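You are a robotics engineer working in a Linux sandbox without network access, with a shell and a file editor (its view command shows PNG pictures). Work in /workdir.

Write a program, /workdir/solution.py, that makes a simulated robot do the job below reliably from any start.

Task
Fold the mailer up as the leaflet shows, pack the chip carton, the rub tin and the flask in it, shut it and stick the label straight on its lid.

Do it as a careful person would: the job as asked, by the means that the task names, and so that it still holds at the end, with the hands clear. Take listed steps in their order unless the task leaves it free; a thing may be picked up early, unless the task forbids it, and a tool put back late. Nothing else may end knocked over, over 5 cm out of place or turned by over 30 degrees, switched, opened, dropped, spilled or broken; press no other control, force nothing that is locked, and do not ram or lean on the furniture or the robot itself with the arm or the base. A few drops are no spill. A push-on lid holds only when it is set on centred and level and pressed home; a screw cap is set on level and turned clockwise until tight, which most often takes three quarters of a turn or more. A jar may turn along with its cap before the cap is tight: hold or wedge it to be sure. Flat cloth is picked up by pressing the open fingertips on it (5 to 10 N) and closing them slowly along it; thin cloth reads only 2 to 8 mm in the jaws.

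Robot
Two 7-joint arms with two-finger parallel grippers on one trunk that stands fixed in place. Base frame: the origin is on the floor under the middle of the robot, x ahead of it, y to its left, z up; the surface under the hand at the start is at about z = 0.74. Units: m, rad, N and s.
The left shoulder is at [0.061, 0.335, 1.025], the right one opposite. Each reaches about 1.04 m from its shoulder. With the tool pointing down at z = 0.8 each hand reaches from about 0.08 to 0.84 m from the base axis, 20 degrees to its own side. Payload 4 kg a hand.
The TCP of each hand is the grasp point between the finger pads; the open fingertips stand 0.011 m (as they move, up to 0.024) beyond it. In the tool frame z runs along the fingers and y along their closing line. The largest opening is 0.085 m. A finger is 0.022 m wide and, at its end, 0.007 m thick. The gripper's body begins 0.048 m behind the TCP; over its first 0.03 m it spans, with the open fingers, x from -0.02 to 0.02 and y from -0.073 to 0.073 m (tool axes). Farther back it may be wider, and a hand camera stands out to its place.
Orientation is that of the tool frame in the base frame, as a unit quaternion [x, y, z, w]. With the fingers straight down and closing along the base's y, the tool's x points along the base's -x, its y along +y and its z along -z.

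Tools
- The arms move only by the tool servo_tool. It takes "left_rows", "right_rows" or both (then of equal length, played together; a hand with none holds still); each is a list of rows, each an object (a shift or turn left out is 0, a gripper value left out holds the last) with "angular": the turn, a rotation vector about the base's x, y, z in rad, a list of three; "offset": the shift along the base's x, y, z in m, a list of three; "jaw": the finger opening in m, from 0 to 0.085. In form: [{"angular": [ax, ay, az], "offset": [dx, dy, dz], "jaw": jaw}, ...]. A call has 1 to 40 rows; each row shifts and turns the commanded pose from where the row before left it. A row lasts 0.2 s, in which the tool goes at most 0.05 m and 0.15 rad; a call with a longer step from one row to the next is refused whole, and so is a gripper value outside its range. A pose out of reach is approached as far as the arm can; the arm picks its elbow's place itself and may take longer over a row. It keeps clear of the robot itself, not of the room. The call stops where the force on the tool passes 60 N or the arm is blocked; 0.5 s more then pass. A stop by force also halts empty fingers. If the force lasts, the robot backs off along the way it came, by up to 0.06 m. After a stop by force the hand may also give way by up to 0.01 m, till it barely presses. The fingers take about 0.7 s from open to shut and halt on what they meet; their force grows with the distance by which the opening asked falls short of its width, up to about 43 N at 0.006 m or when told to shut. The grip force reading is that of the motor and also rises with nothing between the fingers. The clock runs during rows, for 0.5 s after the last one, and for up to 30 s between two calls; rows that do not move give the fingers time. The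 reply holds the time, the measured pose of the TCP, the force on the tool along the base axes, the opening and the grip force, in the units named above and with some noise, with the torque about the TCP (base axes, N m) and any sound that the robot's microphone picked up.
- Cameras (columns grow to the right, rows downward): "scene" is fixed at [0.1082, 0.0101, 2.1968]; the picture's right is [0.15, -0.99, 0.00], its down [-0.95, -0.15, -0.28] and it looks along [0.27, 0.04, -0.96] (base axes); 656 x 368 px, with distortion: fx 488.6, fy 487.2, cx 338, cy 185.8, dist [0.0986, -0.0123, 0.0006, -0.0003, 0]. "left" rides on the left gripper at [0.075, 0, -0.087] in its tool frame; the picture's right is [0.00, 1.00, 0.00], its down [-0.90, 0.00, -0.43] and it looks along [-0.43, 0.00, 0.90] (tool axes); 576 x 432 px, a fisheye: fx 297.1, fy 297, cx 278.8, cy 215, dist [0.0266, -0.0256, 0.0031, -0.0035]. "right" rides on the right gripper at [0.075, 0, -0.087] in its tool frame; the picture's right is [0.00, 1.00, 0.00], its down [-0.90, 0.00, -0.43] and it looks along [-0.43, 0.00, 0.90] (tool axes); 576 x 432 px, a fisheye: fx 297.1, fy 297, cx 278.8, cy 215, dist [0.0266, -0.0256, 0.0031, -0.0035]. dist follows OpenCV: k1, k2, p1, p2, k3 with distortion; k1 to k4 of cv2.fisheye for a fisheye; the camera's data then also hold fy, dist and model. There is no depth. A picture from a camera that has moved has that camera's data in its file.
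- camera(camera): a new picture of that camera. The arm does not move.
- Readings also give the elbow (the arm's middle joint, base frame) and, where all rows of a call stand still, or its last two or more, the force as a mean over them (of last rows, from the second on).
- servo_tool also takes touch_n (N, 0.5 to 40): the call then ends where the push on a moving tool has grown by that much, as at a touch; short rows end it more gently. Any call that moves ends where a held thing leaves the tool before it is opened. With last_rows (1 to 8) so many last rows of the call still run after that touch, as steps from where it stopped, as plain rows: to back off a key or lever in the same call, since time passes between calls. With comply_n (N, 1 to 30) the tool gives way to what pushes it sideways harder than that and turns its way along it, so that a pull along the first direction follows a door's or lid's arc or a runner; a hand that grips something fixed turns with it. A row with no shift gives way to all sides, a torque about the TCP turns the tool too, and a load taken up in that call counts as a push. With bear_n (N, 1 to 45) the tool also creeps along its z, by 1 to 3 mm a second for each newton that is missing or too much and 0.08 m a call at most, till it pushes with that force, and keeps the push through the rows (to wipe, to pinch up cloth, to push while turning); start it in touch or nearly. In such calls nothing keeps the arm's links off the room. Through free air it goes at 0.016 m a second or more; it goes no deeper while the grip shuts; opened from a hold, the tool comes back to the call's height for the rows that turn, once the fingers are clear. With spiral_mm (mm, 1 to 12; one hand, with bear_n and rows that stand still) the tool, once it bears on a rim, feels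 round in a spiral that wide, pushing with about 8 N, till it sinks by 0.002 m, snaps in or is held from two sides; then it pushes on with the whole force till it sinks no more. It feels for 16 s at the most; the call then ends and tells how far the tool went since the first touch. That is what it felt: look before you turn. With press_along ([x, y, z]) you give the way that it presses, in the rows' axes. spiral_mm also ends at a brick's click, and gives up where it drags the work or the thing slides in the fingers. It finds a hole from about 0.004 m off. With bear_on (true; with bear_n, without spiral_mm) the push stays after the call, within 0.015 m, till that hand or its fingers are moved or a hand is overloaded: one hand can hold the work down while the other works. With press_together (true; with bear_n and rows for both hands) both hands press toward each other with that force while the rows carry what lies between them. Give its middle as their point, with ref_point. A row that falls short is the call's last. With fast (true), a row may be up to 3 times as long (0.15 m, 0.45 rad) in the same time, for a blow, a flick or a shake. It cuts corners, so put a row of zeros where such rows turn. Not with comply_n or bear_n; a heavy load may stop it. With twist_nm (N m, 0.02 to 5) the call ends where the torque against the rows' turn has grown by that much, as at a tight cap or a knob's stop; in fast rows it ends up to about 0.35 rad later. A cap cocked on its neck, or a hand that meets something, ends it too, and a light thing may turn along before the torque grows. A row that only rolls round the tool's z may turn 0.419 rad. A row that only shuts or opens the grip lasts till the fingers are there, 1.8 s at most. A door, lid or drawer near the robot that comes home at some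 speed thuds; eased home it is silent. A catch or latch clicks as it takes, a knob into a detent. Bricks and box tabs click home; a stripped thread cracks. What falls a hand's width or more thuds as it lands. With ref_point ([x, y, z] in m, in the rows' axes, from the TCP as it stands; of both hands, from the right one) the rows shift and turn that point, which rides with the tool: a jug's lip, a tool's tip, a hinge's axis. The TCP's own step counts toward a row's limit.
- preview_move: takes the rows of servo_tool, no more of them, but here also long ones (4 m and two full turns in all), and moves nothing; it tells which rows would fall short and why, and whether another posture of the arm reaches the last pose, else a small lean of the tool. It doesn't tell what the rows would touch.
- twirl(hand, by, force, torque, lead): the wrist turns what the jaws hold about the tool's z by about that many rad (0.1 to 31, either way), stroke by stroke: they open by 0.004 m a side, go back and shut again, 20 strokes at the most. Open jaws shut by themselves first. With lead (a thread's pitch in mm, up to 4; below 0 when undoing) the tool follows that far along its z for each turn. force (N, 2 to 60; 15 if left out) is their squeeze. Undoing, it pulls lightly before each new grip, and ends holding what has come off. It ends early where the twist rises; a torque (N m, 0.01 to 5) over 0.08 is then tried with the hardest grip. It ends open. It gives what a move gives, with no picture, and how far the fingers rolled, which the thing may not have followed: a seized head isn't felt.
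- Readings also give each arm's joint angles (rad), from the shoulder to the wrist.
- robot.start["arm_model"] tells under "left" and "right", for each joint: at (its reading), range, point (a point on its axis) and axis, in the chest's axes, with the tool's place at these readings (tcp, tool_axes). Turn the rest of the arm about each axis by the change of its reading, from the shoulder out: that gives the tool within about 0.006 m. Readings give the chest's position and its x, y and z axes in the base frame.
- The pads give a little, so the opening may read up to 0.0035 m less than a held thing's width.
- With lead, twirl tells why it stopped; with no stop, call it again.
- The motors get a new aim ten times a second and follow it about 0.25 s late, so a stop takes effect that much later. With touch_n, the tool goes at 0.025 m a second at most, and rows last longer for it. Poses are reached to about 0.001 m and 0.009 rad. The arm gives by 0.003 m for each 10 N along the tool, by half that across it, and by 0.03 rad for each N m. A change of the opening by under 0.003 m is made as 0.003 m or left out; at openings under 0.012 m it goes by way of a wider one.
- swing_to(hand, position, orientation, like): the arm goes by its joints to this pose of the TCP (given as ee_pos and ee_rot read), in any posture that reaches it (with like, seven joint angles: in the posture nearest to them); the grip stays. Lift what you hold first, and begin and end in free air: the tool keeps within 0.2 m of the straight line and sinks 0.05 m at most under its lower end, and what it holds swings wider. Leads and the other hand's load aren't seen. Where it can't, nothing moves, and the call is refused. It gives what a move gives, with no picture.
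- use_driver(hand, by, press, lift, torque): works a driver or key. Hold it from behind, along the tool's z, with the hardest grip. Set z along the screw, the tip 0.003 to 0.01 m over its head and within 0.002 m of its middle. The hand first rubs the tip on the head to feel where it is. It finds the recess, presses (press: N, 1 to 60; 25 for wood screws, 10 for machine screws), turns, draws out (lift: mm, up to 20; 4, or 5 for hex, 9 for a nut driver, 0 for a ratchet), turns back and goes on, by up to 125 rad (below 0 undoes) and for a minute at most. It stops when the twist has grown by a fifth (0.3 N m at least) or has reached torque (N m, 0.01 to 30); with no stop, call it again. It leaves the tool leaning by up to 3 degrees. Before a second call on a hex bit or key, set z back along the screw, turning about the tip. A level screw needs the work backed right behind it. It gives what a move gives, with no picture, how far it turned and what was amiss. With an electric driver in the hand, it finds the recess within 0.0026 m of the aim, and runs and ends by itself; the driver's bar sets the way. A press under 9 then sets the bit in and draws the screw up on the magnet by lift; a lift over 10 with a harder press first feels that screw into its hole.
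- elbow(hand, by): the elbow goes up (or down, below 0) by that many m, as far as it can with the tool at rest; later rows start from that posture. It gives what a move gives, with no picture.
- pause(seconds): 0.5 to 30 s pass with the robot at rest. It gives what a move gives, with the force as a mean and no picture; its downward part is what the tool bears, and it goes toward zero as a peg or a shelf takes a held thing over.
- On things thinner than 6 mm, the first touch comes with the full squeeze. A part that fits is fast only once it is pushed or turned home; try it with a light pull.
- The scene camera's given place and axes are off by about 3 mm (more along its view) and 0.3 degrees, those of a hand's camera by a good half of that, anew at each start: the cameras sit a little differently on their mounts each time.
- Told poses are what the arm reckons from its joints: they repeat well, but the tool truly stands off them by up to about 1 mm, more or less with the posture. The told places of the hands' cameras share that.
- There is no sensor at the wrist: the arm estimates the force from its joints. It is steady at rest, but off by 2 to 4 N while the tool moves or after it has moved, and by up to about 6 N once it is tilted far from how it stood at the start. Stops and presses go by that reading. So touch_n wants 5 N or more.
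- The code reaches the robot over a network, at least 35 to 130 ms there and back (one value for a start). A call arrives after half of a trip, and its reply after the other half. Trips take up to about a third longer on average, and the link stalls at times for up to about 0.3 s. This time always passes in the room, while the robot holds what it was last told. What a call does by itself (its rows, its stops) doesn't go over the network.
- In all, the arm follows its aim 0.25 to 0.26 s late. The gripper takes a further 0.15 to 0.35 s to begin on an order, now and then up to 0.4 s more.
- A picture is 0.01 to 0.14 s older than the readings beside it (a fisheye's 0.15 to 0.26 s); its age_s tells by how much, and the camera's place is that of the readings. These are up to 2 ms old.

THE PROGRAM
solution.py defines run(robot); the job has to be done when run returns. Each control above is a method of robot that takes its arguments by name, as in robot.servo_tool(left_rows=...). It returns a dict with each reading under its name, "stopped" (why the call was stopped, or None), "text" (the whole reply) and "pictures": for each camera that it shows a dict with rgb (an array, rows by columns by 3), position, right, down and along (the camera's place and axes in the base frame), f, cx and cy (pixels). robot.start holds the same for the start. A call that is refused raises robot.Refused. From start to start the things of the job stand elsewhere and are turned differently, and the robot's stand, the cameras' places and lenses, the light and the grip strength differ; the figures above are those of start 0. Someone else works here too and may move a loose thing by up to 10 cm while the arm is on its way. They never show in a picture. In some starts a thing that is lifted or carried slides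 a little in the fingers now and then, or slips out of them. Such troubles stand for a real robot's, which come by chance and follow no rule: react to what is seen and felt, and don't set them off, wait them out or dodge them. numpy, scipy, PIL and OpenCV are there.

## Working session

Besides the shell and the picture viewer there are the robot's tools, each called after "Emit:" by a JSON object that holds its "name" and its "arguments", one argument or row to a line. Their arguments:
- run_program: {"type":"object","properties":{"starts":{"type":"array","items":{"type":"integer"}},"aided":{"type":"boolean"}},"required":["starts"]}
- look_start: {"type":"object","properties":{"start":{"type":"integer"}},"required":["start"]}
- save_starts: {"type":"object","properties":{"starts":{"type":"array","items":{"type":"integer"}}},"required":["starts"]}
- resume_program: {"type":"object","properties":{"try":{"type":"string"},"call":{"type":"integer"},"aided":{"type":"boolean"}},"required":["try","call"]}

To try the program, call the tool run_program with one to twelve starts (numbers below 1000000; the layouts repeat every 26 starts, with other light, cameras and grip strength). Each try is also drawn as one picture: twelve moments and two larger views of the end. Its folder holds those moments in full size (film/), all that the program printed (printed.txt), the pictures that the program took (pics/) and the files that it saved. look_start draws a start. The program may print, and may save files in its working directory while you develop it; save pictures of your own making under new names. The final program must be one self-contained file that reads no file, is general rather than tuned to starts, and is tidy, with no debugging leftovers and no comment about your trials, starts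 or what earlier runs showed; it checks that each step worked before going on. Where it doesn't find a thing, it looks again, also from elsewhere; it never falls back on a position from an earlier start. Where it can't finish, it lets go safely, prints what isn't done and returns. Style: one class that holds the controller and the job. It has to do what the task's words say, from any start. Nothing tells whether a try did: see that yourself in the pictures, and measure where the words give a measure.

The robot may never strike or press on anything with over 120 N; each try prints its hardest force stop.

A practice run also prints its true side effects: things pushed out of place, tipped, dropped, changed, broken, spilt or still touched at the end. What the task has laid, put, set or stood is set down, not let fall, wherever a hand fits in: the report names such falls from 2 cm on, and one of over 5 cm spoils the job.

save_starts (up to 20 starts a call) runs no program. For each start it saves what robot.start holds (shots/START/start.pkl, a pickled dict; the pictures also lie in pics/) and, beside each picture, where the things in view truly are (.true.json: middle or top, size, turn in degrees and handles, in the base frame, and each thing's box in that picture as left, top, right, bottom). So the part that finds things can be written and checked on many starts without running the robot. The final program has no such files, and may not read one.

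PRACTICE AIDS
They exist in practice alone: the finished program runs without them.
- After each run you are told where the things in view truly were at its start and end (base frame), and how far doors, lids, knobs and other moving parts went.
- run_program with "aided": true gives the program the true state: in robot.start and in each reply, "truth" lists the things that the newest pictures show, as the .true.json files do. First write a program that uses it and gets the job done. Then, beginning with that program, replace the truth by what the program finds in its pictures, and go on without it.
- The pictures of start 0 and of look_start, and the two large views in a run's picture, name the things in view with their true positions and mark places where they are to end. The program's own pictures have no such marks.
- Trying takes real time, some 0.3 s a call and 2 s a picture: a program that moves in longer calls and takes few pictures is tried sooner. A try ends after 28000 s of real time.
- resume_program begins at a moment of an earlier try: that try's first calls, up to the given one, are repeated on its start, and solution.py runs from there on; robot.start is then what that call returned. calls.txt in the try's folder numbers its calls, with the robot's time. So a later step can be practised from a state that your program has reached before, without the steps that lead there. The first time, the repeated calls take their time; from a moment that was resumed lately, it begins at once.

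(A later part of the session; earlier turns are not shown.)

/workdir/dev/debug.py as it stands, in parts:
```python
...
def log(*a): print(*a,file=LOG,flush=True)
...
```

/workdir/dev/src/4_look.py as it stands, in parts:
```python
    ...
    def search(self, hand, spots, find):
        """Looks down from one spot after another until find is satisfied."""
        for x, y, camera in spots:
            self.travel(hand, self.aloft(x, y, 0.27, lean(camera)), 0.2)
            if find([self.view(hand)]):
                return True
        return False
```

```bash
cd /workdir/dev; ./S -b 068 | grep -v "left the tool" | grep -v "label on lid" | grep -v "P,A=\|Warn" | cut -c1-220; ./P 068; grep -h "held(" ../runs/068*/log.txt | grep -o "held([^)]*)" | tr '\n' ' '
```

```text
# 068_start28
 END 1108s
# 068_start32
 END 1148s
# 068_start34
 END 1129s
# 068_start35
 END 1212s
# 068_start36
 END 1132s
# 068_start37
 END 1157s
# 068_start40
 END 1285s
# 068_start41
 END 1363s
Stopped: the mailer doesn't look as it should. Not done: close the right side, pack the goods, shut the lid, stick the label on.
# 068_start43
 END 1180s
# 068_start44
 END 1207s
# 068_start45
slide the blank square @99 191.4s TROUBLE the blank lies out of the hands' reach
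slide the blank square @103 194.2s TROUBLE the blank lies out of the hands' reach
slide the blank square @107 196.7s TROUBLE the blank lies out of the hands' reach
slide the blank square @111 199.3s TROUBLE the blank lies out of the hands' reach
slide the blank square @115 201.9s TROUBLE the blank lies out of the hands' reach
slide the blank square @119 204.5s TROUBLE the blank lies out of the hands' reach
slide the blank square @123 207.1s TROUBLE the blank lies out of the hands' reach
 END 210s
Stopped: couldn't slide the blank square. Not done: lay the blank out, raise the front and back walls, close the left side, close the right side, pack the goods, shut the lid, stick the label on.
# 068_start52
 END 1287s
068_start28 carton(0,5,11 y-2 t0) tin(-2,5,27 y-2 t0) flask(0,7,43 y0 t0)
068_start32 carton(0,2,11 y1 t0) tin(-1,3,27 y-1 t0) flask(1,5,43 y0 t0)
068_start34 carton(-0,3,11 y3 t0) tin(-1,7,27 y1 t0) flask(-2,6,43 y1 t0)
068_start35 carton(2,5,11 y0 t0) tin(-0,10,27 y0 t0) flask(1,7,43 y0 t0)
068_start36 carton(2,8,11 y0 t0) tin(1,6,27 y0 t0) flask(1,6,43 y0 t0)
068_start37 carton(-0,5,11 y2 t0) tin(-1,2,27 y0 t0) flask(-1,6,43 y0 t0)
068_start40 carton(-1,3,11 y0 t0) tin(1,4,27 y-1 t0) flask(-0,4,43 y-1 t0)
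068_start41
068_start43 carton(0,6,11 y0 t0) tin(-1,8,27 y0 t0) flask(-1,6,43 y0 t0)
068_start44 carton(-0,5,11 y-1 t0) tin(2,4,27 y0 t0) flask(1,4,43 y-1 t0)
068_start45
068_start52 carton(0,2,11 y1 t0) tin(2,4,27 y0 t0) flask(0,2,43 y0 t0)
held(-9,-0,13,-0) held(-13,-0,14,-0) held(-8,-0,13,-0) held(-12,-1,14,-0) held(-11,-0,14,-0) held(-6,1,13,-0) held(-13,0,12,-0) held(-9,1,14,-0) held(-10,-0,14,-0) held(-8,-0,13,-0) held(-14,-0,12,-0) held(-14,0,13,-0) held(-11,-0,12,-0) held(-12,1,14,-0) held(-10,-1,12,-0) held(-11,0,14,0) held(-7,0,13,-0) held(-44,22,38,-0) held(-10,1,13,-0) held(-7,0,12,-0) held(-12,-0,14,-0) held(-9,1,13,-0) held(-5,1,12,0) held(-9,-0,11,-0) held(-8,-0,13,-0) held(-14,0,12,-0) held(-10,-1,13,-0) held(-12,-0,12,-0) held(-10,0,14,-0) held(-9,0,13,-0) held(-10,0,13,-0) held(-5,0,13,-0) held(-8,-1,12,-0) held(-10,1,14,-0) held(-11,1,38,-0) held(-6,-0,14,-0) 
```

```bash
cd /workdir/dev; ./S 068_start45 | cut -c1-200 | head -40; ./S -r 068_start45 60 90 | cut -c1-200
```

```text
# 068_start45
  FIT find_blank [6, 8, 12, 14] 504,-181,64 err (-0.5,0.8,-0.2) 0.96 m-93722 
  [20, 22] 505,-180,64 err (0.6,0.6,-0.3) 0.94 m-97924 
== slide the blank square @22 65.1s
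== move the rub tin aside @22 65.1s
== move the chip carton aside @40 89.0s
  [61, 63] 505,-180,64 err (0.8,0.7,-0.3) 0.94 m-98106 
== slide the blank square @63 120.3s
  [79, 81] 465,-173,24 err (-0.1,0.4,0.3) 0.98 m-104581 
== slide the blank square @81 156.7s
  [97, 99] 460,-169,21 err (-0.1,0.8,-0.3) 0.96 m-104433 
== slide the blank square @99 191.4s
 TROUBLE the blank lies out of the hands' reach
  [101, 103] 460,-169,21 err (-0.1,0.9,-0.3) 0.96 m-104424 
== slide the blank square @103 194.2s
 TROUBLE the blank lies out of the hands' reach
  [105, 107] 460,-169,21 err (-0.1,0.9,-0.3) 0.97 m-104423 
== slide the blank square @107 196.7s
 TROUBLE the blank lies out of the hands' reach
  [109, 111] 460,-169,21 err (-0.1,0.9,-0.3) 0.97 m-104418 
== slide the blank square @111 199.3s
 TROUBLE the blank lies out of the hands' reach
  [113, 115] 460,-169,21 err (-0.1,1.0,-0.3) 0.96 m-104438 
== slide the blank square @115 201.9s
 TROUBLE the blank lies out of the hands' reach
  [117, 119] 460,-169,21 err (-0.1,1.0,-0.3) 0.96 m-104450 
== slide the blank square @119 204.5s
 TROUBLE the blank lies out of the hands' reach
  [121, 123] 460,-169,21 err (-0.1,1.0,-0.3) 0.97 m-104433 
== slide the blank square @123 207.1s
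 TROUBLE the blank lies out of the hands' reach
  [125, 127] 460,-169,21 err (-0.1,1.0,-0.3) 0.97 m-104406 
 END 210s
Stopped: couldn't slide the blank square. Not done: lay the blank out, raise the front and back walls, close the left side, close the right side, pack the goods, shut the lid, stick the label on.
64 130s travel<slide_blank l(167,78,101) F(-1,-1,-0)
65 131s travel<slide_blank l(168,78,59) F(-1,0,-0)
66 133s travel<slide_blank r(-168,-77,60) F(2,1,2)
  FIT watch [68, 70] 505,-181,63 err (-0.1,0.0,-0.5) share 0.77 m-32582  0.1s
71 136s slide_blank<act l(168,79,6) F(0,-1,0) r(-169,-77,7) F(-0,1,0)
72 138s slide_blank<act l(164,74,-0) F(2,2,4) r(-164,-73,-0) F(1,-0,1)
73 141s slide_blank<act l(159,-6,-0) F(1,2,4) r(-180,98,3) F(0,-1,5)  | mailer(466,-173,742,25,0)
74 142s slide_blank<act l(158,-6,58) F(-1,-1,-1) r(-181,100,60) F(1,1,0)
75 145s travel<post r(-281,-64,200) F(1,3,1)
76 153s travel<post l(106,120,196) F(-0,-1,0)
77 155s travel<post l(104,127,199) F(-1,0,-1)
  FIT look [79, 81] 465,-173,24 err (-0.1,0.4,0.3) share 0.98 m-104581  0.2s
== slide the blank square @81 156.7s
82 166s travel<slide_blank l(159,82,101) F(-0,-0,-0)
83 167s travel<slide_blank l(163,80,57) F(0,-1,-0)
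84 170s travel<slide_blank r(-167,-78,60) F(0,0,2)
  FIT watch [86, 88] 466,-173,24 err (1.4,-0.5,0.2) share 0.81 m-46338  0.1s
89 173s slide_blank<act l(166,79,8) F(0,-1,0) r(-167,-79,8) F(0,1,1)
90 175s slide_blank<act l(162,74,0) F(-1,-1,1) r(-161,-74,0) F(1,-0,1)
```

```bash
cd /workdir/dev; cat dry.py; grep TABLE ../runs/068*/log.txt | awk '{print $3,$4,$5}' | tr '\n' ';'; ./S 068_start41 | cut -c1-220 | sed -n '/right ears/,$p' | head -50
```

```text
"""kinematic stand-in: python dry.py first last starts..."""
import sys,os,pickle,time
src=open('/workdir/solution.py').read(); os.makedirs('/tmp/dry%d'%os.getpid(),exist_ok=True); os.chdir('/tmp/dry%d'%os.getpid()); exec(compile(src,'solution.py','exec'))
LAY=pickle.load(open('/tmp/lay.pkl','rb')); LAY[0]['left']=0.68; LAY[11]['back']=0.8; LAY[19]['back']=0.75; LAY[25]['left']=0.55; LAY[22]['back']=0.8
class R:
    class Refused(Exception): pass
    def __init__(s,n): s.start=pickle.load(open(f'/workdir/shots/{n}/start.pkl','rb')); s.now=dict(s.start); s.notes=[]; s.swings=0
    def where(s): return '<'.join([f.function for f in inspect.stack(0)[2:12] if f.function not in SKIP|{'travel'}][:2])
    def servo_tool(s,**k):
        n=dict(s.now); n['stopped']=None; n['text']='heard: click'
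        for h in SIDES:
            rows=k.get(h+'_rows') or []; p=np.array(n[h+'_ee_pos']); Rm=Rotation.from_quat(n[h+'_ee_rot']); q=np.array(n[h+'_joint angles']); over=np.zeros(7); short=0
            assert len(rows)<=40
            for r in rows:
                assert np.linalg.norm(r.get('offset',0))<=0.05 and 0<=r.get('jaw',0)<=0.085; json.dumps(r)
                p=p+r.get('offset',0); Rm=Rotation.from_rotvec(r.get('angular',[0,0,0]))*Rm; n[h+'_opening']=r.get('jaw',n[h+'_opening'])
                for _ in range(6):
                    p1,R1,J,P=s.c.kinematics(h,q); e=np.r_[p-p1,rotvec(Rm.as_matrix()@R1.T)]
                    if abs(e).max()<0.003: break
                    d=J.T@np.linalg.solve(J@J.T+1e-4*np.eye(6),e); q=q+d/max(1,abs(d).max()/0.25)
                over=np.maximum(over,abs(q)-JOINT_LIMITS); short=max(short,abs(e).max()); n[h+'_elbow']=P[3]
            if rows:
                n[h+'_joint angles']=q; n[h+'_ee_pos']=p; n[h+'_ee_rot']=Rm.as_quat(); m=len(rows)
                if over.max()>0 or short>0.004: s.notes.append('%s %s j%d+%.2f'%(s.where(),h[0],over.argmax()+1,over.max())+(' SHORT' if short>0.004 else ''))
                for g,(_,w) in GOODS.items():
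                    if abs(n[h+'_opening']-(w-0.008))<1e-6 and len(rows)==1 and 'offset' not in rows[0]: n[h+'_opening']=w-0.002; s.w=w
                    if s.c.task[h]==g: n[h+'_opening']=w-0.002
                if k.get('touch_n')==6: n['stopped']='as much as was asked'
        n['time']+=0.2*m+0.7; s.now=n; return n
    def swing_to(s,hand,position,orientation,like):
        n=dict(s.now); n[hand+'_ee_pos']=position; n[hand+'_ee_rot']=orientation; n[hand+'_joint angles']=like; n['stopped']=None; n['time']+=5; s.now=n; s.swings+=1; return n
    def pause(s,seconds): s.now['time']+=seconds; return s.now
import json
class Dry(Dev):
    def view(s,h): return {}
    def find_table(s,v): s.front,s.left,s.back=(s.L[k] for k in('front','left','back'))
    def find_blank(s,v): s.box=s.L['mailer']
    def find_label(s,v): s.label=s.L['label']; return True
    def find_goods(s,v,names):
        for n in names:
            if n not in s.packed: s.goods.setdefault(n,s.L[n])
        return list(names)
    def fit_mailer(s,v,place,known,loose,calibrate=False): return place,known,1.0,0
    def label_on_lid(s,*a,**k): s.travel("left", (vec(-0.07, 0.005, 0.15), lean(X, -25), OPEN), 0.14); return vec(0.025,0.003,0),True
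    def best_route(s,hand,start,goal,top,then,angles=None):
        out=super().best_route(hand,start,goal,top,then,angles); s.route=(s.crowding(out[0][:-1],s.obstacles(hand))); return out
    def travel(s,hand,*a,**k):
        super().travel(hand,*a,**k)
        if s.route>0.25: s.robot.r.notes.append('%s crowd %.1f'%(s.robot.r.where(),s.route))
for n in map(int,sys.argv[3:] or range(26)):
    r=R(n); c=Dry(r); r.c=c; c.L=LAY[n]; t=time.time(); c.go(int(sys.argv[1]),int(sys.argv[2]))
    w=[s[0] for s in c.states]
    print(n,'%.0fs cpu%.0f'%(r.now['time'],time.time()-t),'slides',sum('slide' in x for x in w),'aside',sum('aside' in x for x in w),'skew',c.skew,'swings',r.swings,'; '.join(dict.fromkeys(r.notes)),flush=True)
txt=open('log.txt').read()
if 'CRASH' in txt: print(txt[txt.index('CRASH'):][:1500])
os.system('cp log.txt /tmp/log.txt')
0.382 0.634 0.894;0.282 0.630 0.802;0.334 0.674 0.818;0.282 0.626 0.782;0.282 0.502 0.770;0.282 0.678 0.786;0.334 0.630 0.830;0.334 0.626 0.822;0.382 0.626 0.894;0.334 0.678 0.826;0.282 0.578 0.810;0.234 0.530 0.658;0.282 0.678 0.770;== fold the right ears in @266 586.1s
  [271, 273] 459,-21,-91 err (-0.2,0.7,-0.1) 0.92 m-53899 l=-2/0 rfe=-35/-34 rbe=-35/-35
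  [283] 450,68,-90 err (0.9,-1.3,-0.1) 0.97 m-45009 l=-2/0 rfe=-33/-34 rbe=-35/-35
  [300] 450,69,-90 err (0.1,-1.4,0.1) 0.99 m-42019 l=-1/0 rfe=92/90 rbe=93/87
  [300] 450,69,-90 err (0.0,-1.4,0.1) 0.99 m-41827 l=-1/0 rfe=-1/90 rbe=58/87
== roll the right side over @300 676.5s
314 716s seat_side<roll_side r(99,23,35) F(4,0,4) o42.1 !! stopped in row 3 (right hand): the held thing left the tool; the commanded pose is now the measured one | mailer(455,76,743,-87,1) riw=110 row=39
315 718s seat_side<roll_side r(95,27,36) F(7,0,6) o42.3 !! stopped in row 1 (right hand): the held thing left the tool; the commanded pose is now the measured one | mailer(456,79,743,-86,1)
316 719s seat_side<roll_side r(93,28,36) F(7,-0,6) o41.2 !! stopped in row 1 (right hand): the held thing left the tool; the commanded pose is now the measured one | rfe=88
317 721s seat_side<roll_side r(92,29,37) F(5,-1,6) o40.0 !! stopped in row 1 (right hand): the held thing left the tool; the commanded pose is now the measured one
318 722s seat_side<roll_side r(91,29,38) F(5,-0,7) o38.0 !! stopped in row 1 (right hand): the held thing left the tool; the commanded pose is now the measured one
328 751s seat_side<roll_side r(89,31,38) F(6,0,5) o35.7 !! stopped in row 1 (right hand): the held thing left the tool; the commanded pose is now the measured one
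329 752s seat_side<roll_side r(88,31,39) F(4,0,2) o35.2 !! stopped in row 1 (right hand): the held thing left the tool; the commanded pose is now the measured one
330 754s seat_side<roll_side r(88,32,39) F(5,-1,5) o35.2 !! stopped in row 1 (right hand): the held thing left the tool; the commanded pose is now the measured one
331 755s seat_side<roll_side r(88,31,39) F(4,0,3) o35.2 !! stopped in row 1 (right hand): the held thing left the tool; the commanded pose is now the measured one
332 757s seat_side<roll_side r(88,31,39) F(5,1,4) o35.2 !! stopped in row 1 (right hand): the held thing left the tool; the commanded pose is now the measured one
333 758s seat_side<roll_side r(88,32,39) F(5,0,5) o35.2 !! stopped in row 1 (right hand): the held thing left the tool; the commanded pose is now the measured one
334 760s seat_side<roll_side r(88,31,38) F(5,1,4) o35.2 !! stopped in row 1 (right hand): the held thing left the tool; the commanded pose is now the measured one
335 761s seat_side<roll_side r(88,32,39) F(3,1,5) o35.2 !! stopped in row 1 (right hand): the held thing left the tool; the commanded pose is now the measured one
336 762s seat_side<roll_side r(89,31,38) F(5,1,6) o35.2 !! stopped in row 1 (right hand): the held thing left the tool; the commanded pose is now the measured one
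337 764s seat_side<roll_side r(89,32,38) F(4,1,6) o35.2 !! stopped in row 1 (right hand): the held thing left the tool; the commanded pose is now the measured one
338 765s seat_side<roll_side r(89,32,38) F(6,-1,7) o35.2 !! stopped in row 1 (right hand): the held thing left the tool; the commanded pose is now the measured one
339 766s seat_side<roll_side r(89,32,38) F(5,-1,6) o35.2 !! stopped in row 1 (right hand): the held thing left the tool; the commanded pose is now the measured one | rbe=84
340 768s seat_side<roll_side r(89,32,38) F(6,0,6) o35.2 !! stopped in row 1 (right hand): the held thing left the tool; the commanded pose is now the measured one
341 769s seat_side<roll_side r(88,32,38) F(6,-1,8) o35.2 !! stopped in row 1 (right hand): the held thing left the tool; the commanded pose is now the measured one
342 770s seat_side<roll_side r(88,32,38) F(6,0,7) o35.2 !! stopped in row 1 (right hand): the held thing left the tool; the commanded pose is now the measured one
343 772s seat_side<roll_side r(88,32,38) F(5,-1,7) o35.2 !! stopped in row 1 (right hand): the held thing left the tool; the commanded pose is now the measured one
344 773s seat_side<roll_side r(88,32,38) F(5,-1,7) o35.2 !! stopped in row 1 (right hand): the held thing left the tool; the commanded pose is now the measured one
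345 774s seat_side<roll_side r(89,31,38) F(5,-1,8) o35.2 !! stopped in row 1 (right hand): the held thing left the tool; the commanded pose is now the measured one
346 776s seat_side<roll_side r(89,31,38) F(5,2,9) o35.2 !! stopped in row 1 (right hand): the held thing left the tool; the commanded pose is now the measured one
347 777s seat_side<roll_side r(88,31,38) F(6,1,8) o35.2 !! stopped in row 1 (right hand): the held thing left the tool; the commanded pose is now the measured one
348 779s seat_side<roll_side r(88,31,38) F(7,1,8) o35.2 !! stopped in row 1 (right hand): the held thing left the tool; the commanded pose is now the measured one
349 780s seat_side<roll_side r(88,31,38) F(6,1,9) o35.2 !! stopped in row 1 (right hand): the held thing left the tool; the commanded pose is now the measured one
350 782s seat_side<roll_side r(89,31,38) F(5,1,10) o35.2 !! stopped in row 1 (right hand): the held thing left the tool; the commanded pose is now the measured one
351 783s seat_side<roll_side r(89,31,38) F(5,1,9) o35.2 !! stopped in row 1 (right hand): the held thing left the tool; the commanded pose is now the measured one
352 784s seat_side<roll_side r(88,31,38) F(6,0,10) o35.2 !! stopped in row 1 (right hand): the held thing left the tool; the commanded pose is now the measured one
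353 786s seat_side<roll_side r(88,31,38) F(4,1,8) o35.2 !! stopped in row 1 (right hand): the held thing left the tool; the commanded pose is now the measured one
354 787s seat_side<roll_side r(88,31,38) F(5,1,10) o35.2 !! stopped in row 1 (right hand): the held thing left the tool; the commanded pose is now the measured one
355 788s seat_side<roll_side r(88,31,38) F(7,2,9) o35.2 !! stopped in row 1 (right hand): the held thing left the tool; the commanded pose is now the measured one
356 790s seat_side<roll_side r(88,31,38) F(7,3,8) o35.2 !! stopped in row 1 (right hand): the held thing left the tool; the commanded pose is now the measured one
357 791s seat_side<roll_side r(88,31,38) F(8,3,9) o35.2 !! stopped in row 1 (right hand): the held thing left the tool; the commanded pose is now the measured one
358 792s seat_side<roll_side r(88,31,38) F(9,2,11) o35.2 !! stopped in row 1 (right hand): the held thing left the tool; the commanded pose is now the measured one
359 794s seat_side<roll_side r(88,32,38) F(8,3,10) o35.2 !! stopped in row 1 (right hand): the held thing left the tool; the commanded pose is now the measured one
360 795s seat_side<roll_side r(88,31,38) F(5,2,10) o35.2 !! stopped in row 1 (right hand): the held thing left the tool; the commanded pose is now the measured one
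361 797s seat_side<roll_side r(88,32,38) F(7,1,10) o35.2 !! stopped in row 1 (right hand): the held thing left the tool; the commanded pose is now the measured one
362 798s seat_side<roll_side r(88,32,38) F(6,1,10) o35.2 !! stopped in row 1 (right hand): the held thing left the tool; the commanded pose is now the measured one
363 799s seat_side<roll_side r(88,32,38) F(7,1,10) o35.2 !! stopped in row 1 (right hand): the held thing left the tool; the commanded pose is now the measured one
364 801s seat_side<roll_side r(88,32,38) F(8,1,11) o35.2 !! stopped in row 1 (right hand): the held thing left the tool; the commanded pose is now the measured one
365 802s seat_side<roll_side r(88,32,38) F(7,1,9) o35.2 !! stopped in row 1 (right hand): the held thing left the tool; the commanded pose is now the measured one
366 804s seat_side<roll_side r(88,31,38) F(5,2,9) o35.2 !! stopped in row 1 (right hand): the held thing left the tool; the commanded pose is now the measured one
```

```bash
cd /workdir/dev; ./S -r 068_start41 301 328 | sed 's/!! stopped in row \([0-9]*\).*measured one/!!L\1/' | cut -c1-200; cat R; ./R 068 | cut -c1-250; ./R 067 | cut -c1-250
```

```text
301 680s travel<lift_side r(258,0,5) F(1,2,1)
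302 681s lift_side<roll_side r(250,1,1) F(7,2,7)
303 683s lift_side<roll_side l(-52,-60,44) F(-8,0,4) o2.8 r(239,1,29) F(10,2,-0)  | mailer(450,72,742,-90,0) riw=12 rwt=12
304 685s lift_side<roll_side r(219,1,57) F(6,2,1)  | riw=38 rwt=15
305 687s lift_side<roll_side r(189,0,83) F(3,2,2)  | mailer(451,69,742,-90,0) riw=55 row=9
306 689s lift_side<roll_side l(-50,-59,44) F(-2,1,2) o2.8 r(256,0,58) F(2,2,1)  | riw=25 rwt=3
307 695s roll_side<act r(58,1,124) F(3,3,1)  | riw=47 rwt=12
308 698s roll_side<act r(71,1,81) F(3,2,6) o73.1  | rbe=89 riw=53 row=86
309 702s roll_side<act r(74,1,47) F(2,1,6) o60.0  | riw=101 row=72 rwt=15
310 704s roll_side<act l(-47,-59,44) F(5,2,0) o3.2 r(81,1,41) F(-11,3,13) o52.9  | mailer(450,65,742,-91,0) rfe=88 riw=104 rwt=12
311 706s roll_side<act l(-50,-59,44) F(-1,1,2) o2.8 r(97,5,34) F(8,-1,19) o54.7  | mailer(451,70,742,-90,0) rbe=86 rfe=86 riw=102 row=54 rwt=16
312 708s roll_side<act r(100,5,33) F(11,1,17) o54.7  | row=49
313 715s seat_side<roll_side r(105,5,33) F(5,2,5) o43.9  | riw=107 row=42 rwt=13
314 716s seat_side<roll_side r(99,23,35) F(4,0,4) o42.1 !!L3 | mailer(455,76,743,-87,1) riw=110 row=39
315 718s seat_side<roll_side r(95,27,36) F(7,0,6) o42.3 !!L1 | mailer(456,79,743,-86,1)
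316 719s seat_side<roll_side r(93,28,36) F(7,-0,6) o41.2 !!L1 | rfe=88
317 721s seat_side<roll_side r(92,29,37) F(5,-1,6) o40.0 !!L1
318 722s seat_side<roll_side r(91,29,38) F(5,-0,7) o38.0 !!L1
319 723s seat_side<roll_side r(90,29,37) F(6,-2,38) o39.1
320 729s seat_side<roll_side r(89,30,37) F(6,-1,37) o41.2  | rbe=84 rfe=86
321 730s seat_side<roll_side r(88,30,36) F(5,-2,41) o44.9
322 731s seat_side<roll_side r(86,30,35) F(1,1,44) o51.3
323 736s seat_side<roll_side  | rfe=83 riw=112 row=35
324 737s seat_side<roll_side r(89,31,37) F(9,1,6) o37.5  | mailer(456,84,744,-85,2) rbe=86 rfe=90 row=38
325 742s seat_side<roll_side r(88,31,38) F(7,2,6) o37.3
326 744s seat_side<roll_side r(88,32,38) F(4,2,35) o37.3
327 749s seat_side<roll_side r(89,32,37) F(6,1,35) o37.5  | rfe=87
328 751s seat_side<roll_side r(89,31,38) F(6,0,5) o35.7 !!L1
#!/usr/bin/env python
"""R runprefix... : one line per roll attempt: (outer,top,inner) after each call"""
import sys,glob,re
for p in sys.argv[1:]:
  for d in sorted(glob.glob('/workdir/runs/%s*'%p)):
    st={}; cur=None
    for l in open(d+'/log.txt'):
        if l.startswith('==') or l.startswith('END'):
            if cur: print(' '.join(cur))
            cur=[d.split('/')[-1].replace('start',''),l.split()[3][0].upper()+re.search(r'@\d+',l).group(0)] if 'roll the' in l else None; last=None
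            if cur: s=l.split()[3][0]
        if l[0].isdigit():
            for k,v in re.findall(r'(\w+)=(-?\d+)',l): st[k]=v
            if cur and ('roll_side' in l or 'seat' in l):
                now='%s/%s/%s'%tuple(st.get(s+k,'0') for k in('ow','wt','iw')); f=re.search(s+r'\([^)]*\) F\(\S+,(-?\d+)\)',l)
                now+=('F'+f.group(1) if f and int(f.group(1))>12 else '')+('*' if 'click' in l else '')
                if now!=last: cur.append(now)
                last=now
068_28 L@189 0/0/0 2/12/11 6/27/17 14/47/17 0/20/5 85/39/12 89/68/14 89/89/34 89/89/69 89/76/104 89/79/101 89/81/99* 89/81/99
068_28 R@247 0/0/0 0/13/13 5/17/32 15/17/48 15/5/20 15/13/38 90/18/68 90/18/109 90/18/138 90/52/124 90/58/122 90/51/122 90/48/125 90/54/125 90/56/122 90/59/122 90/59/120 90/67/113F16 90/81/99F21* 90/81/99
068_32 L@188 0/0/0 2/12/12 6/26/18 14/45/18 0/19/5 86/36/13 89/67/16 89/90/31 89/92/66 89/69/110 89/71/110 89/76/104 89/78/102 89/80/100* 89/80/100
068_32 R@246 0/0/0 0/13/13 4/29/18 13/47/18 13/20/6 13/39/14 89/67/16 89/100/19 89/100/58 89/81/100* 89/81/100
068_34 L@199 0/0/0 2/11/11 2/30/20 0/10/4 90/28/13 90/66/16 90/84/38 90/90/70 90/69/110 90/69/112 90/69/107 90/69/110 90/75/105F15 90/77/105F15 90/80/100F23* 90/80/100
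068_34 R@259 0/0/0 0/13/13 4/16/34 14/16/49 14/4/21 14/13/40 89/18/70 89/18/109 89/18/138 89/50/125 89/58/122 89/51/122 89/48/125 89/55/123 89/57/123 89/57/120 89/60/120F14 89/73/107F18 89/81/99* 89/83/99F24 89/83/97
068_35 L@209 0/0/0 0/12/12 0/32/18 13/47/18 0/20/6 84/39/13 89/68/17 89/88/34 89/93/65 89/69/106 89/69/109 89/74/105 89/78/102 89/81/99* 89/81/99
068_35 R@267 0/0/0 0/12/12 0/22/31 0/4/10 0/18/25 89/48/37 89/86/37 89/98/59 89/69/106 89/69/111 89/69/111F14 89/69/111F21 89/69/111F28 89/69/111 89/69/111F36 89/69/109F43 89/69/109 89/77/103 89/89/91* 89/89/91
068_36 L@199 0/0/0 0/11/11 0/28/23 0/9/5 90/26/16 90/62/20 90/88/34 90/92/67 90/69/111 90/76/104F13 90/80/100F21* 90/80/100
068_36 R@260 0/0/0 0/12/12 0/29/23 0/8/5 0/26/17 88/63/22 88/98/22 88/98/60 90/69/111 90/80/101* 90/80/101 90/80/99
068_37 L@218 0/0/0 2/10/10 2/30/18 0/10/3 90/29/12 90/69/16 90/86/37 90/90/70 90/69/110 90/69/108 90/69/110 90/76/104F13 90/79/101F14 90/79/101F21* 90/82/99
068_37 R@278 0/0/0 0/12/12 0/18/35 0/3/12 0/15/29 89/26/62 89/24/101 89/21/136 89/50/125 89/57/122 89/52/122 89/49/125 89/54/125 89/58/120 89/58/120F14 89/72/108F17 89/81/99* 89/84/96F24 89/84/96
068_40 L@231 0/0/0 2/11/11 2/32/18 8/52/18 0/23/5 24/23/5 12/23/5 5/23/5 1/23/5F20 1/23/5F29 1/23/5F39 1/23/5F47 5/23/5 9/23/5 3/23/5F13 1/23/5F21 1/23/5F31 1/23/5F40 1/23/5F49 8/23/5 4/23/5F14 2/23/5F21 2/23/5F30 2/23/5F40 2/23/5F49 8/23/5
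068_40 L@292 0/24/5 8/24/5 20/24/5 33/30/8 16/23/8 85/41/12 90/67/15 90/89/32 90/92/64 90/69/109F15 90/78/102 90/76/104 90/76/102 90/78/102 90/78/100* 90/78/100
068_40 R@350 0/0/0 2/12/12 5/30/17 14/48/17 14/21/4 14/41/12 89/70/14 89/100/19 89/100/56 89/70/105 89/70/112 89/70/109 89/80/99 89/80/99* 89/80/99
068_41 L@229 0/0/0 0/12/12 4/24/24 12/43/24 0/18/10 85/35/19 89/62/24 89/89/35 89/93/65 89/69/108 89/69/111 89/69/111F17 89/69/111F25 89/69/111F33 89/69/111F41 89/69/111 89/69/111F51 89/69/111 89/75/105 89/80/100* 89/80/100
068_41 R@300 0/0/0 0/12/12 0/15/38 9/15/55 9/3/25 9/12/47 86/12/53 72/15/101 72/12/104F13 54/16/102F19 49/16/102F17 42/13/107 39/13/110 39/13/110F38 39/13/110F37 39/13/110F41 39/13/110F44 35/13/112 38/13/112 38/13/112F35 38/13/112 36/13/112 36/13/112
068_41 R@680 44/5/67 32/5/71 32/5/64 32/5/60 32/3/57 25/3/57 12/3/57 2/3/57 2/3/57F16 2/3/57F22 2/3/57F30 2/3/57F38 2/3/57F45 8/3/57 12/3/57 4/3/57 4/3/57F16 2/3/57F22 2/3/57F30 2/3/57F38 2/3/57F45 6/3/57 12/3/57 10/3/57 4/3/57 4/3/57F17 2/3/57F24 2/
068_43 L@187 0/0/0 4/9/9 8/25/16 14/46/16 0/19/3 87/36/11 87/70/14 87/89/35 89/89/71 89/69/108 89/69/111 89/69/111F17 89/69/111F25 89/69/111F33 89/69/111F42 89/69/111 89/69/105 89/69/110 89/74/106 89/74/106F18 89/83/98* 89/83/98F14 89/83/98
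068_43 R@259 0/0/0 0/13/13 5/22/25 14/39/25 14/16/10 14/31/21 89/59/26 89/98/26 89/98/58 89/70/105 89/74/105 89/77/102 89/80/100* 89/80/100
068_44 L@234 0/0/0 0/13/13 4/19/31 13/23/44 0/8/19 86/18/36 90/24/62 90/24/102 90/24/133 90/52/123 90/58/123 90/51/123 90/49/123 90/55/123 90/58/121 90/65/115F17 90/80/100F21* 90/80/100
068_44 R@292 0/0/0 0/12/12 6/18/29 15/22/43 15/7/18 15/16/32 90/23/63 90/23/103 90/19/137 90/47/127 90/58/121 90/52/121 90/48/125 90/54/125 90/57/121 90/68/111F14 90/68/111F21 90/68/111F28 90/68/111F35 90/68/111F43 90/68/111 90/65/111 90/60/115 90/60
068_52 L@178 0/0/0 0/13/13 0/0/13 0/0/13F18 0/0/13F28 0/0/13F33 0/0/13F42 0/0/13F49 0/0/13F50 0/0/13 0/0/13F19 0/0/13F28 0/0/13F37 0/0/13F45 0/0/13 0/0/13F14 0/0/13F22 0/0/13F30 0/0/13F39 0/0/13F47 0/0/13
068_52 L@237 0/0/13 6/7/22 14/11/29 25/15/36 7/3/15 90/13/31 90/20/67 90/20/105 90/26/129 90/53/123 90/58/123 90/54/120 90/52/120 90/56/120 90/59/120 90/59/120F18 90/63/116F28 90/66/113F35 90/71/108F44 90/92/89* 90/92/89
068_52 R@301 0/0/0 0/12/12 5/28/19 13/45/19 13/19/7 13/37/14 90/66/16 90/99/20 90/99/58 90/69/110 90/69/112 90/69/110 90/74/106 90/80/100* 90/80/100
067_33 L@228 0/0/0 2/11/11 6/25/19 14/44/19 0/18/7 86/35/15 89/66/18 89/91/31 89/91/66 89/69/106 89/69/109 89/75/105 89/79/102 89/79/100* 89/79/100 89/80/100
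067_33 R@286 0/0/0 0/12/12 0/17/37 0/1/12 0/13/31 89/21/67 89/19/106 89/19/137 89/48/126 89/58/121 89/52/121 89/48/125 89/53/125 89/56/122 89/58/122 89/58/120 89/61/120F16 89/80/99F21* 89/80/99
067_38 L@263 0/0/0 0/13/13 6/28/18 13/47/18 0/20/6 84/39/14 90/65/16 90/88/31 90/92/66 90/69/111 90/75/105 90/78/102 90/80/102* 90/80/102 90/80/99
067_38 R@323 0/0/0 0/13/13 6/23/23 14/40/23 14/16/9 14/32/18 90/61/22 90/98/22 90/98/59 90/69/109 90/80/100* 90/80/100 90/80/98
067_42 L@231 0/0/0 3/11/10 6/27/17 14/46/17 0/20/5 85/39/13 88/69/16 88/91/32 88/91/68 90/69/109 90/69/111 90/69/109 90/69/109F21 90/69/109F31 90/69/109F41 90/93/87* 90/93/87F45 90/93/87
067_42 R@294 0/0/0 0/12/12 0/16/37 0/0/13 0/13/32 90/18/69 90/18/108 90/18/137 90/47/127 90/58/122 90/52/122 90/49/125 90/54/125 90/56/122 90/59/119F16 90/69/109F21 90/67/112 90/69/110F28 90/69/110F36 90/69/110F41 90/69/110F48 90/69/110 90/64/110 90/
067_47 L@202 0/0/0 0/12/12 0/24/28 0/6/12 90/18/26 90/39/48 90/50/74 90/46/111 90/54/123 90/58/123 90/54/120 90/52/122 90/56/122 90/56/120 90/59/120 90/65/113F16 90/70/109F25 90/70/109 90/70/109F39 90/70/109F45 90/70/109 90/67/109 90/61/113 90/61/118
067_47 R@276 0/0/0 0/12/12 0/19/34 0/3/11 0/16/28 90/29/56 90/29/96 90/24/133 90/46/127 90/58/121 90/53/121 90/49/124 90/54/124 90/54/120 90/57/120 90/61/118F13 90/69/109F18 90/69/109 90/69/109F26 90/69/109F33 90/69/109F39 90/69/109F46 90/69/109 90/6
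067_51 L@227 0/0/0 2/12/11 6/27/18 14/46/18 0/19/6 84/38/14 90/65/16 90/81/40 90/89/68 90/69/109 90/69/113 90/69/105 90/71/105 90/71/110 90/74/106 90/77/103 90/80/100* 90/80/100
067_51 R@287 0/0/0 0/13/13 5/24/23 14/41/23 14/17/9 14/33/18 88/63/22 88/99/22 88/99/58 88/69/109 88/77/102 88/80/100* 88/80/100
067_53 L@181 0/0/0 0/12/12 0/22/30 0/4/9 90/19/24 90/51/35 90/82/41 90/87/71 90/69/110 90/69/113 90/69/105 90/69/110 90/69/110F18 90/69/110F28 90/73/106F28 90/93/88F40* 90/93/88
067_53 R@244 0/0/0 0/12/12 0/16/38 0/1/13 0/13/32 90/18/68 90/18/109 90/18/138 90/52/124 90/58/122 90/51/122 90/48/124 90/54/124 90/57/122 90/59/122F14 90/72/107F18 90/81/99F24* 90/81/99
067_55 L@213 0/0/0 0/13/13 0/19/34 0/3/14 90/14/31 90/22/65 90/22/104 90/22/132 90/55/122 90/58/122 90/50/122 90/58/122 90/58/120 90/61/120F17 90/71/109F22 90/80/100F28* 90/80/100
067_55 R@274 0/0/0 2/12/12 5/28/17 13/46/17 13/20/4 13/39/12 88/70/15 90/99/21 90/99/58 90/69/110 90/77/102 90/81/100* 90/81/100
067_57 L@251 0/0/0 0/12/12 6/27/18 13/46/18 0/20/6 84/40/13 90/63/19 90/71/52 90/83/78 90/69/110 90/69/112 90/69/107 90/69/110 90/71/110 90/77/104 90/81/100F13* 90/81/100
067_57 R@311 0/0/0 0/13/13 4/23/26 13/39/26 13/16/11 13/33/21 88/60/26 88/97/24 88/97/59 90/69/110 90/80/100* 90/80/100
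067_61 L@245 0/0/0 0/11/11 0/33/16 13/50/16 0/22/4 83/42/12 90/69/12 90/91/30 90/94/63 90/69/109 90/69/112 90/69/109 90/74/106F17 90/80/100F20* 90/80/100
067_61 R@302 0/0/0 0/12/12 6/20/26 14/35/30 14/13/12 14/27/23 88/55/30 88/93/27 88/98/58 88/70/104 88/72/108 88/76/103 88/80/100* 88/80/100
067_65 L@274 0/0/0 0/12/12 6/28/15 13/48/15 0/21/3 85/41/11 89/71/14 89/89/33 89/92/67 89/76/103 89/79/103 89/79/100* 89/79/100
067_65 R@332 0/0/0 0/13/13 5/17/31 14/17/48 14/5/21 14/14/37 90/19/68 90/19/107 90/19/137 90/50/125 90/58/121 90/51/121 90/48/125 90/55/125 90/57/121 90/68/111F16 90/68/111 90/70/111F29 90/70/109F37 90/70/109F46 90/70/109 90/60/115 90/60/119 90/60/11
```

```bash
cd /workdir/dev; cat > Q <<'E'
#!/bin/bash
./S -r $1 $2 $3 | sed 's/!! stopped in row \([0-9]*\).*measured one/!!L\1/; s/<roll_side//; s/<act//' | cut -c1-${4:-190}
E
chmod +x Q; ./Q 068_start52 174 190; echo; ./Q 068_start40 228 244; echo;  ./Q 068_start40 286 304
```

```text
174 399s fold_ears l(-122,-22,34) F(-1,1,-1)  | lfe=88
175 400s fold_ears l(-122,-23,104) F(-0,2,-0)
176 402s travel<post l(-142,-12,199) F(-0,0,-1)
  FIT look [178] 455,56,-88 err (0.8,-0.5,0.2) share 0.74 m-44504 fw=91/88 bw=84/82 l=0/1 lfe=92/88 lbe=93/84 rfe=-34/-34 rbe=-36/-32 0.2s
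  FIT look [178] 455,56,-88 err (0.8,-0.3,0.3) share 0.78 m-44322 fw=91/88 bw=84/82 l=0/1 lfe=0/88 lbe=59/84 rfe=-34/-34 rbe=-36/-32 0.3s
== roll the left side over @178 403.5s
179 408s travel<lift_side l(-260,1,4) F(-0,1,-1)
180 409s lift_side l(-250,0,1) F(-5,-0,2)
181 412s lift_side l(-239,1,30) F(-6,3,-1) r(51,-60,44) F(7,-1,2) o2.7  | liw=13 lwt=13 mailer(454,54,742,-88,0)
182 413s lift_side l(-218,-0,58) F(0,1,-1) r(48,-60,44) F(1,1,-0) o2.7  | lwt=0 mailer(455,58,742,-88,0)
183 416s lift_side l(-189,0,84) F(-1,2,-2)
184 418s lift_side l(-255,-0,58) F(-2,1,-1)
185 425s roll_side l(-57,-1,123) F(-0,-0,-1)
186 428s roll_side l(-71,-1,78) F(-1,2,-0) o69.7
187 431s roll_side l(-73,-1,44) F(-1,1,-1) o54.1  | lbe=83
188 434s roll_side l(-89,-1,29) F(-0,1,-2) o36.0  | bw=84 lbe=73
189 436s roll_side l(-93,3,22) F(-2,1,-1) o11.9  | lbe=71 lfe=91
190 438s roll_side l(-94,3,22) F(-1,1,-2) o3.1

228 483s travel<post l(-139,-20,200) F(2,-1,2)
229 485s travel<post l(-142,-19,200) F(0,-2,1)
  FIT look [231] 454,118,-89 err (-0.7,-0.0,-0.1) share 0.92 m-43734 fw=92/88 bw=85/83 l=-1/1 lfe=92/88 lbe=93/86 rfe=-33/-34 rbe=-35/-34 0.2s
  FIT look [231] 454,118,-89 err (-0.7,0.0,-0.1) share 0.94 m-43521 fw=92/88 bw=85/83 l=-1/1 lfe=0/88 lbe=60/86 rfe=-33/-34 rbe=-35/-34 0.4s
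== roll the left side over @231 485.8s
232 489s rise<travel l(-244,-32,300) F(1,-2,3)
233 502s travel<lift_side*swing_to l(-243,-29,300) F(1,-2,1)
234 505s travel<lift_side l(-257,0,5) F(1,-1,2)
235 506s lift_side l(-250,1,1) F(-1,-2,7)
236 509s lift_side l(-239,1,30) F(-5,1,2)  | liw=11 low=2 lwt=11 mailer(454,114,742,-89,0)
237 510s lift_side l(-219,1,58) F(-3,1,4)  | liw=18 lwt=32
238 512s lift_side l(-190,0,83) F(0,0,2)  | low=8 lwt=52 mailer(454,117,742,-89,0)
239 515s lift_side l(-256,0,58) F(1,-2,2)  | liw=5 low=0 lwt=23
240 521s roll_side l(-59,1,123) F(1,0,3)
241 524s roll_side l(-72,1,78) F(-1,-1,2) o72.3  | low=24
242 528s roll_side l(-74,0,44) F(2,-2,3) o54.4
243 530s roll_side l(-90,1,30) F(2,-1,2) o36.5
244 532s roll_side l(-93,3,21) F(2,-1,2) o11.5  | lbe=88

286 585s seat_side l(-94,28,8) F(0,-2,3) o7.2  | low=8
287 586s seat_side l(-93,28,9) F(1,-2,3) o25.3  | lbe=86
288 587s seat_side l(-93,28,99) F(1,-1,0) o25.3
289 596s travel<post l(-136,-34,196) F(1,-0,2)
290 597s travel<post l(-139,-18,200) F(1,-1,2)
  FIT look [292] 453,153,-89 err (-35.7,-0.2,-0.1) share 0.00 m-40740 fw=91/88 bw=81/83 l=12/0 lfe=92/88 lbe=93/86 low=38/8 lwt=156/21 liw=130/4 rfe=-27/-33 rbe=-35/-33 0.4s
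  FIT look [292] 454,117,-89 err (0.0,-0.4,-0.2) share 0.85 m-44194 fw=92/88 bw=83/83 l=1/0 lfe=92/88 lbe=93/86 low=10/8 lwt=-15/21 liw=39/4 rfe=-33/-33 rbe=-35/-33 0.4s
  FIT look [292] 454,117,-89 err (-0.3,-0.2,-0.2) share 0.87 m-44466 fw=91/88 bw=85/83 l=-1/0 lfe=92/88 lbe=93/86 low=7/8 lwt=28/21 liw=-1/4 rfe=-33/-33 rbe=-35/-33 0.2s
== roll the left side over @292 598.5s
293 608s travel<lift_side l(-246,-2,106) F(0,-2,3)
294 611s travel<lift_side l(-255,-1,5) F(0,-2,2)  | low=6 lwt=21
295 612s lift_side l(-247,-0,1) F(-3,-0,7)  | low=0 lwt=24
296 615s lift_side l(-233,0,29) F(2,-2,0)  | low=8
297 616s lift_side l(-215,-1,57) F(1,1,0)  | low=20
298 618s lift_side l(-187,-1,82) F(-1,-2,0)  | liw=8 low=33 lwt=30
299 621s lift_side l(-253,-1,57) F(4,-1,2)  | low=16 lwt=23
300 627s roll_side l(-56,-1,123) F(3,-1,2)  | lbe=88 liw=12 low=85 lwt=41
301 630s roll_side l(-69,-0,78) F(1,-1,3) o72.3  | liw=15 low=90 lwt=67
302 634s roll_side l(-71,-0,44) F(-0,2,6) o55.2  | bw=84 lbe=91 liw=32 lwt=89
303 637s roll_side l(-87,-0,30) F(1,-1,4) o37.1  | liw=64 lwt=92
304 639s roll_side l(-92,3,24) F(-4,-3,15) o13.1  | lfe=91 liw=109 lwt=69
```

```bash
cd /workdir/dev; cat > R2 <<'E'
#!/usr/bin/env python
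"""R2 runprefix... : the seating, by cycle: opening, force, state at the end of each"""
import sys,glob,re
for p in sys.argv[1:]:
  for d in sorted(glob.glob('/workdir/runs/%s*'%p)):
    st={}; cur=None; out=[]
    for l in open(d+'/log.txt'):
        if l.startswith('==') or l.startswith('END'):
            if cur: out.append(' '.join(cur))
            cur=[l.split()[3][0].upper()] if 'roll the' in l else None; pk=None; first=True
            if cur: s=l.split()[3][0]
        if l[0].isdigit():
            for k,v in re.findall(r'(\w+)=(-?\d+)',l): st[k]=v
            if cur and ('roll_side' in l or 'seat' in l):
                f=re.search(s+r'\((\S+?),(\S+?),(\S+?)\) F\((\S+?),\S+,(-?\d+)\) o(\S+)',l)
                if not f: continue
                now='%s/%s'%tuple(st.get(s+k,'0') for k in('wt','iw')); F=int(f.group(5)); txt='%s u%s z%s F%s,%d o%s'%(now,f.group(1).lstrip('-'),f.group(3),f.group(4),F,f.group(6))
                if 'seat' in l and first: cur.append('['+prev+']'); first=False
                prev=now+' o'+f.group(6)
                if 'click' in l: cur.append(txt+'*'); pk=None; out.append(' '.join(cur)); cur=None
                elif F>36: pk=txt
                elif pk and F<20: cur.append(pk+';'); pk=None
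    print(d.split('/')[-1].replace('start',''),' | '.join(out)[:330])
E
chmod +x R2; ./R2 067 068
```

```text
067_33 L [69/109 o9.1] 79/100 u94 z12 F1,6 o9.6* | R [58/121 o9.1] 80/99 u94 z11 F1,21 o10.4*
067_38 L [75/105 o9.4] 80/102 u94 z13 F-2,3 o9.7* | R 80/100 u95 z21 F1,1 o9.7*
067_42 L [69/111 o9.1] 93/87 u94 z11 F1,4 o9.6* | R [58/122 o9.1] 69/110 u92 z12 F15,48 o11.2; 81/99 u93 z12 F7,20 o9.9*
067_47 L [58/123 o9.2] 70/109 u93 z13 F-7,45 o10.9; 85/96 u94 z12 F-2,3 o9.5* | R [58/121 o9.2] 69/109 u92 z12 F12,46 o11.6; 80/100 u93 z12 F10,22 o9.5*
067_51 L [69/113 o9.2] 80/100 u94 z11 F-4,11 o9.5* | R [69/109 o9.2] 80/100 u94 z17 F1,5 o9.5*
067_53 L [69/113 o9.2] 93/88 u94 z10 F-6,40 o10.0* | R [58/122 o9.2] 81/99 u94 z12 F8,24 o10.0*
067_55 L [58/122 o9.1] 80/100 u93 z12 F-7,28 o9.1* | R [69/110 o9.1] 81/100 u94 z16 F0,3 o9.5*
067_57 L [69/112 o9.1] 81/100 u93 z11 F1,13 o9.1* | R 80/100 u94 z22 F2,1 o9.1*
067_61 L [69/112 o9.2] 80/100 u93 z15 F-5,20 o9.2* | R [72/108 o9.5] 80/100 u94 z16 F2,4 o9.5*
067_65 L [76/103 o9.2] 79/100 u94 z12 F1,7 o9.6* | R [58/121 o9.2] 70/109 u93 z12 F8,46 o10.8; 81/99 u94 z12 F6,34 o9.6*
068_28 L [76/104 o9.2] 81/99 u93 z12 F-2,5 o10.5* | R [58/122 o9.2] 81/99 u94 z11 F5,21 o9.5*
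068_32 L [69/110 o9.3] 80/100 u94 z12 F-1,9 o9.6* | R 81/100 u94 z22 F1,3 o11.7*
068_34 L [69/112 o9.1] 80/100 u94 z12 F-4,23 o9.1* | R [58/122 o9.1] 81/99 u94 z12 F-1,3 o9.5*
068_35 L [69/109 o9.2] 81/99 u95 z12 F-0,6 o9.5* | R [69/111 o9.2] 69/109 u92 z12 F8,43 o10.9; 89/91 u93 z11 F-2,1 o9.5*
068_36 L [69/111 o9.2] 80/100 u94 z12 F-3,21 o9.2* | R 80/101 u95 z22 F1,-1 o9.2*
068_37 L [69/110 o9.2] 79/101 u93 z12 F-2,21 o9.2* | R [57/122 o9.2] 81/99 u95 z12 F-1,3 o9.5*
068_40 L [23/5 o3.2] 23/5 u96 z5 F-5,47 o10.9; 23/5 u94 z6 F-2,49 o9.6; 23/5 u93 z6 F-5,49 o8.0; | L [76/104 o9.1] 78/100 u94 z15 F2,2 o10.4* | R [70/112 o9.1] 80/99 u94 z12 F2,8 o10.4*
068_41 L [69/111 o9.2] 69/111 u93 z13 F-7,41 o10.3; 69/111 u92 z12 F-8,51 o10.3; 80/100 u94 z13 F-1,7 o9.7* | R [16/102 o54.7] 13/110 u86 z35 F1,44 o51.3; 13/112 u86 z37 F4,46 o39.6; 13/112 u86 z37 F2,40 o36.1; 13/112 u86 z37 F2,44 o36.3; | R [5/60 o3.2] 3/57 u94 z6 F10,45 o10.3; 3/57 u94 z5 F10,45 o10.3; 3/57 u93 z7 F9,45 o8.5;
068_43 L [69/111 o9.3] 69/111 u92 z12 F-5,42 o10.4; 83/98 u94 z11 F1,2 o9.3* | R [74/105 o9.6] 80/100 u93 z15 F1,2 o9.6*
068_44 L [58/123 o9.1] 80/100 u94 z11 F-6,21 o9.1* | R [58/121 o9.1] 68/111 u93 z12 F12,43 o11.2; 81/100 u94 z12 F7,27 o9.7*
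068_45 
068_52 L [0/13 o3.1] 0/13 u92 z7 F-4,50 o9.2; 0/13 u96 z7 F-6,45 o8.8; 0/13 u96 z8 F-4,47 o8.8; | L [58/123 o9.2] 71/108 u94 z12 F-7,44 o9.9; | R [69/112 o9.5] 80/100 u94 z12 F1,3 o9.5*
```

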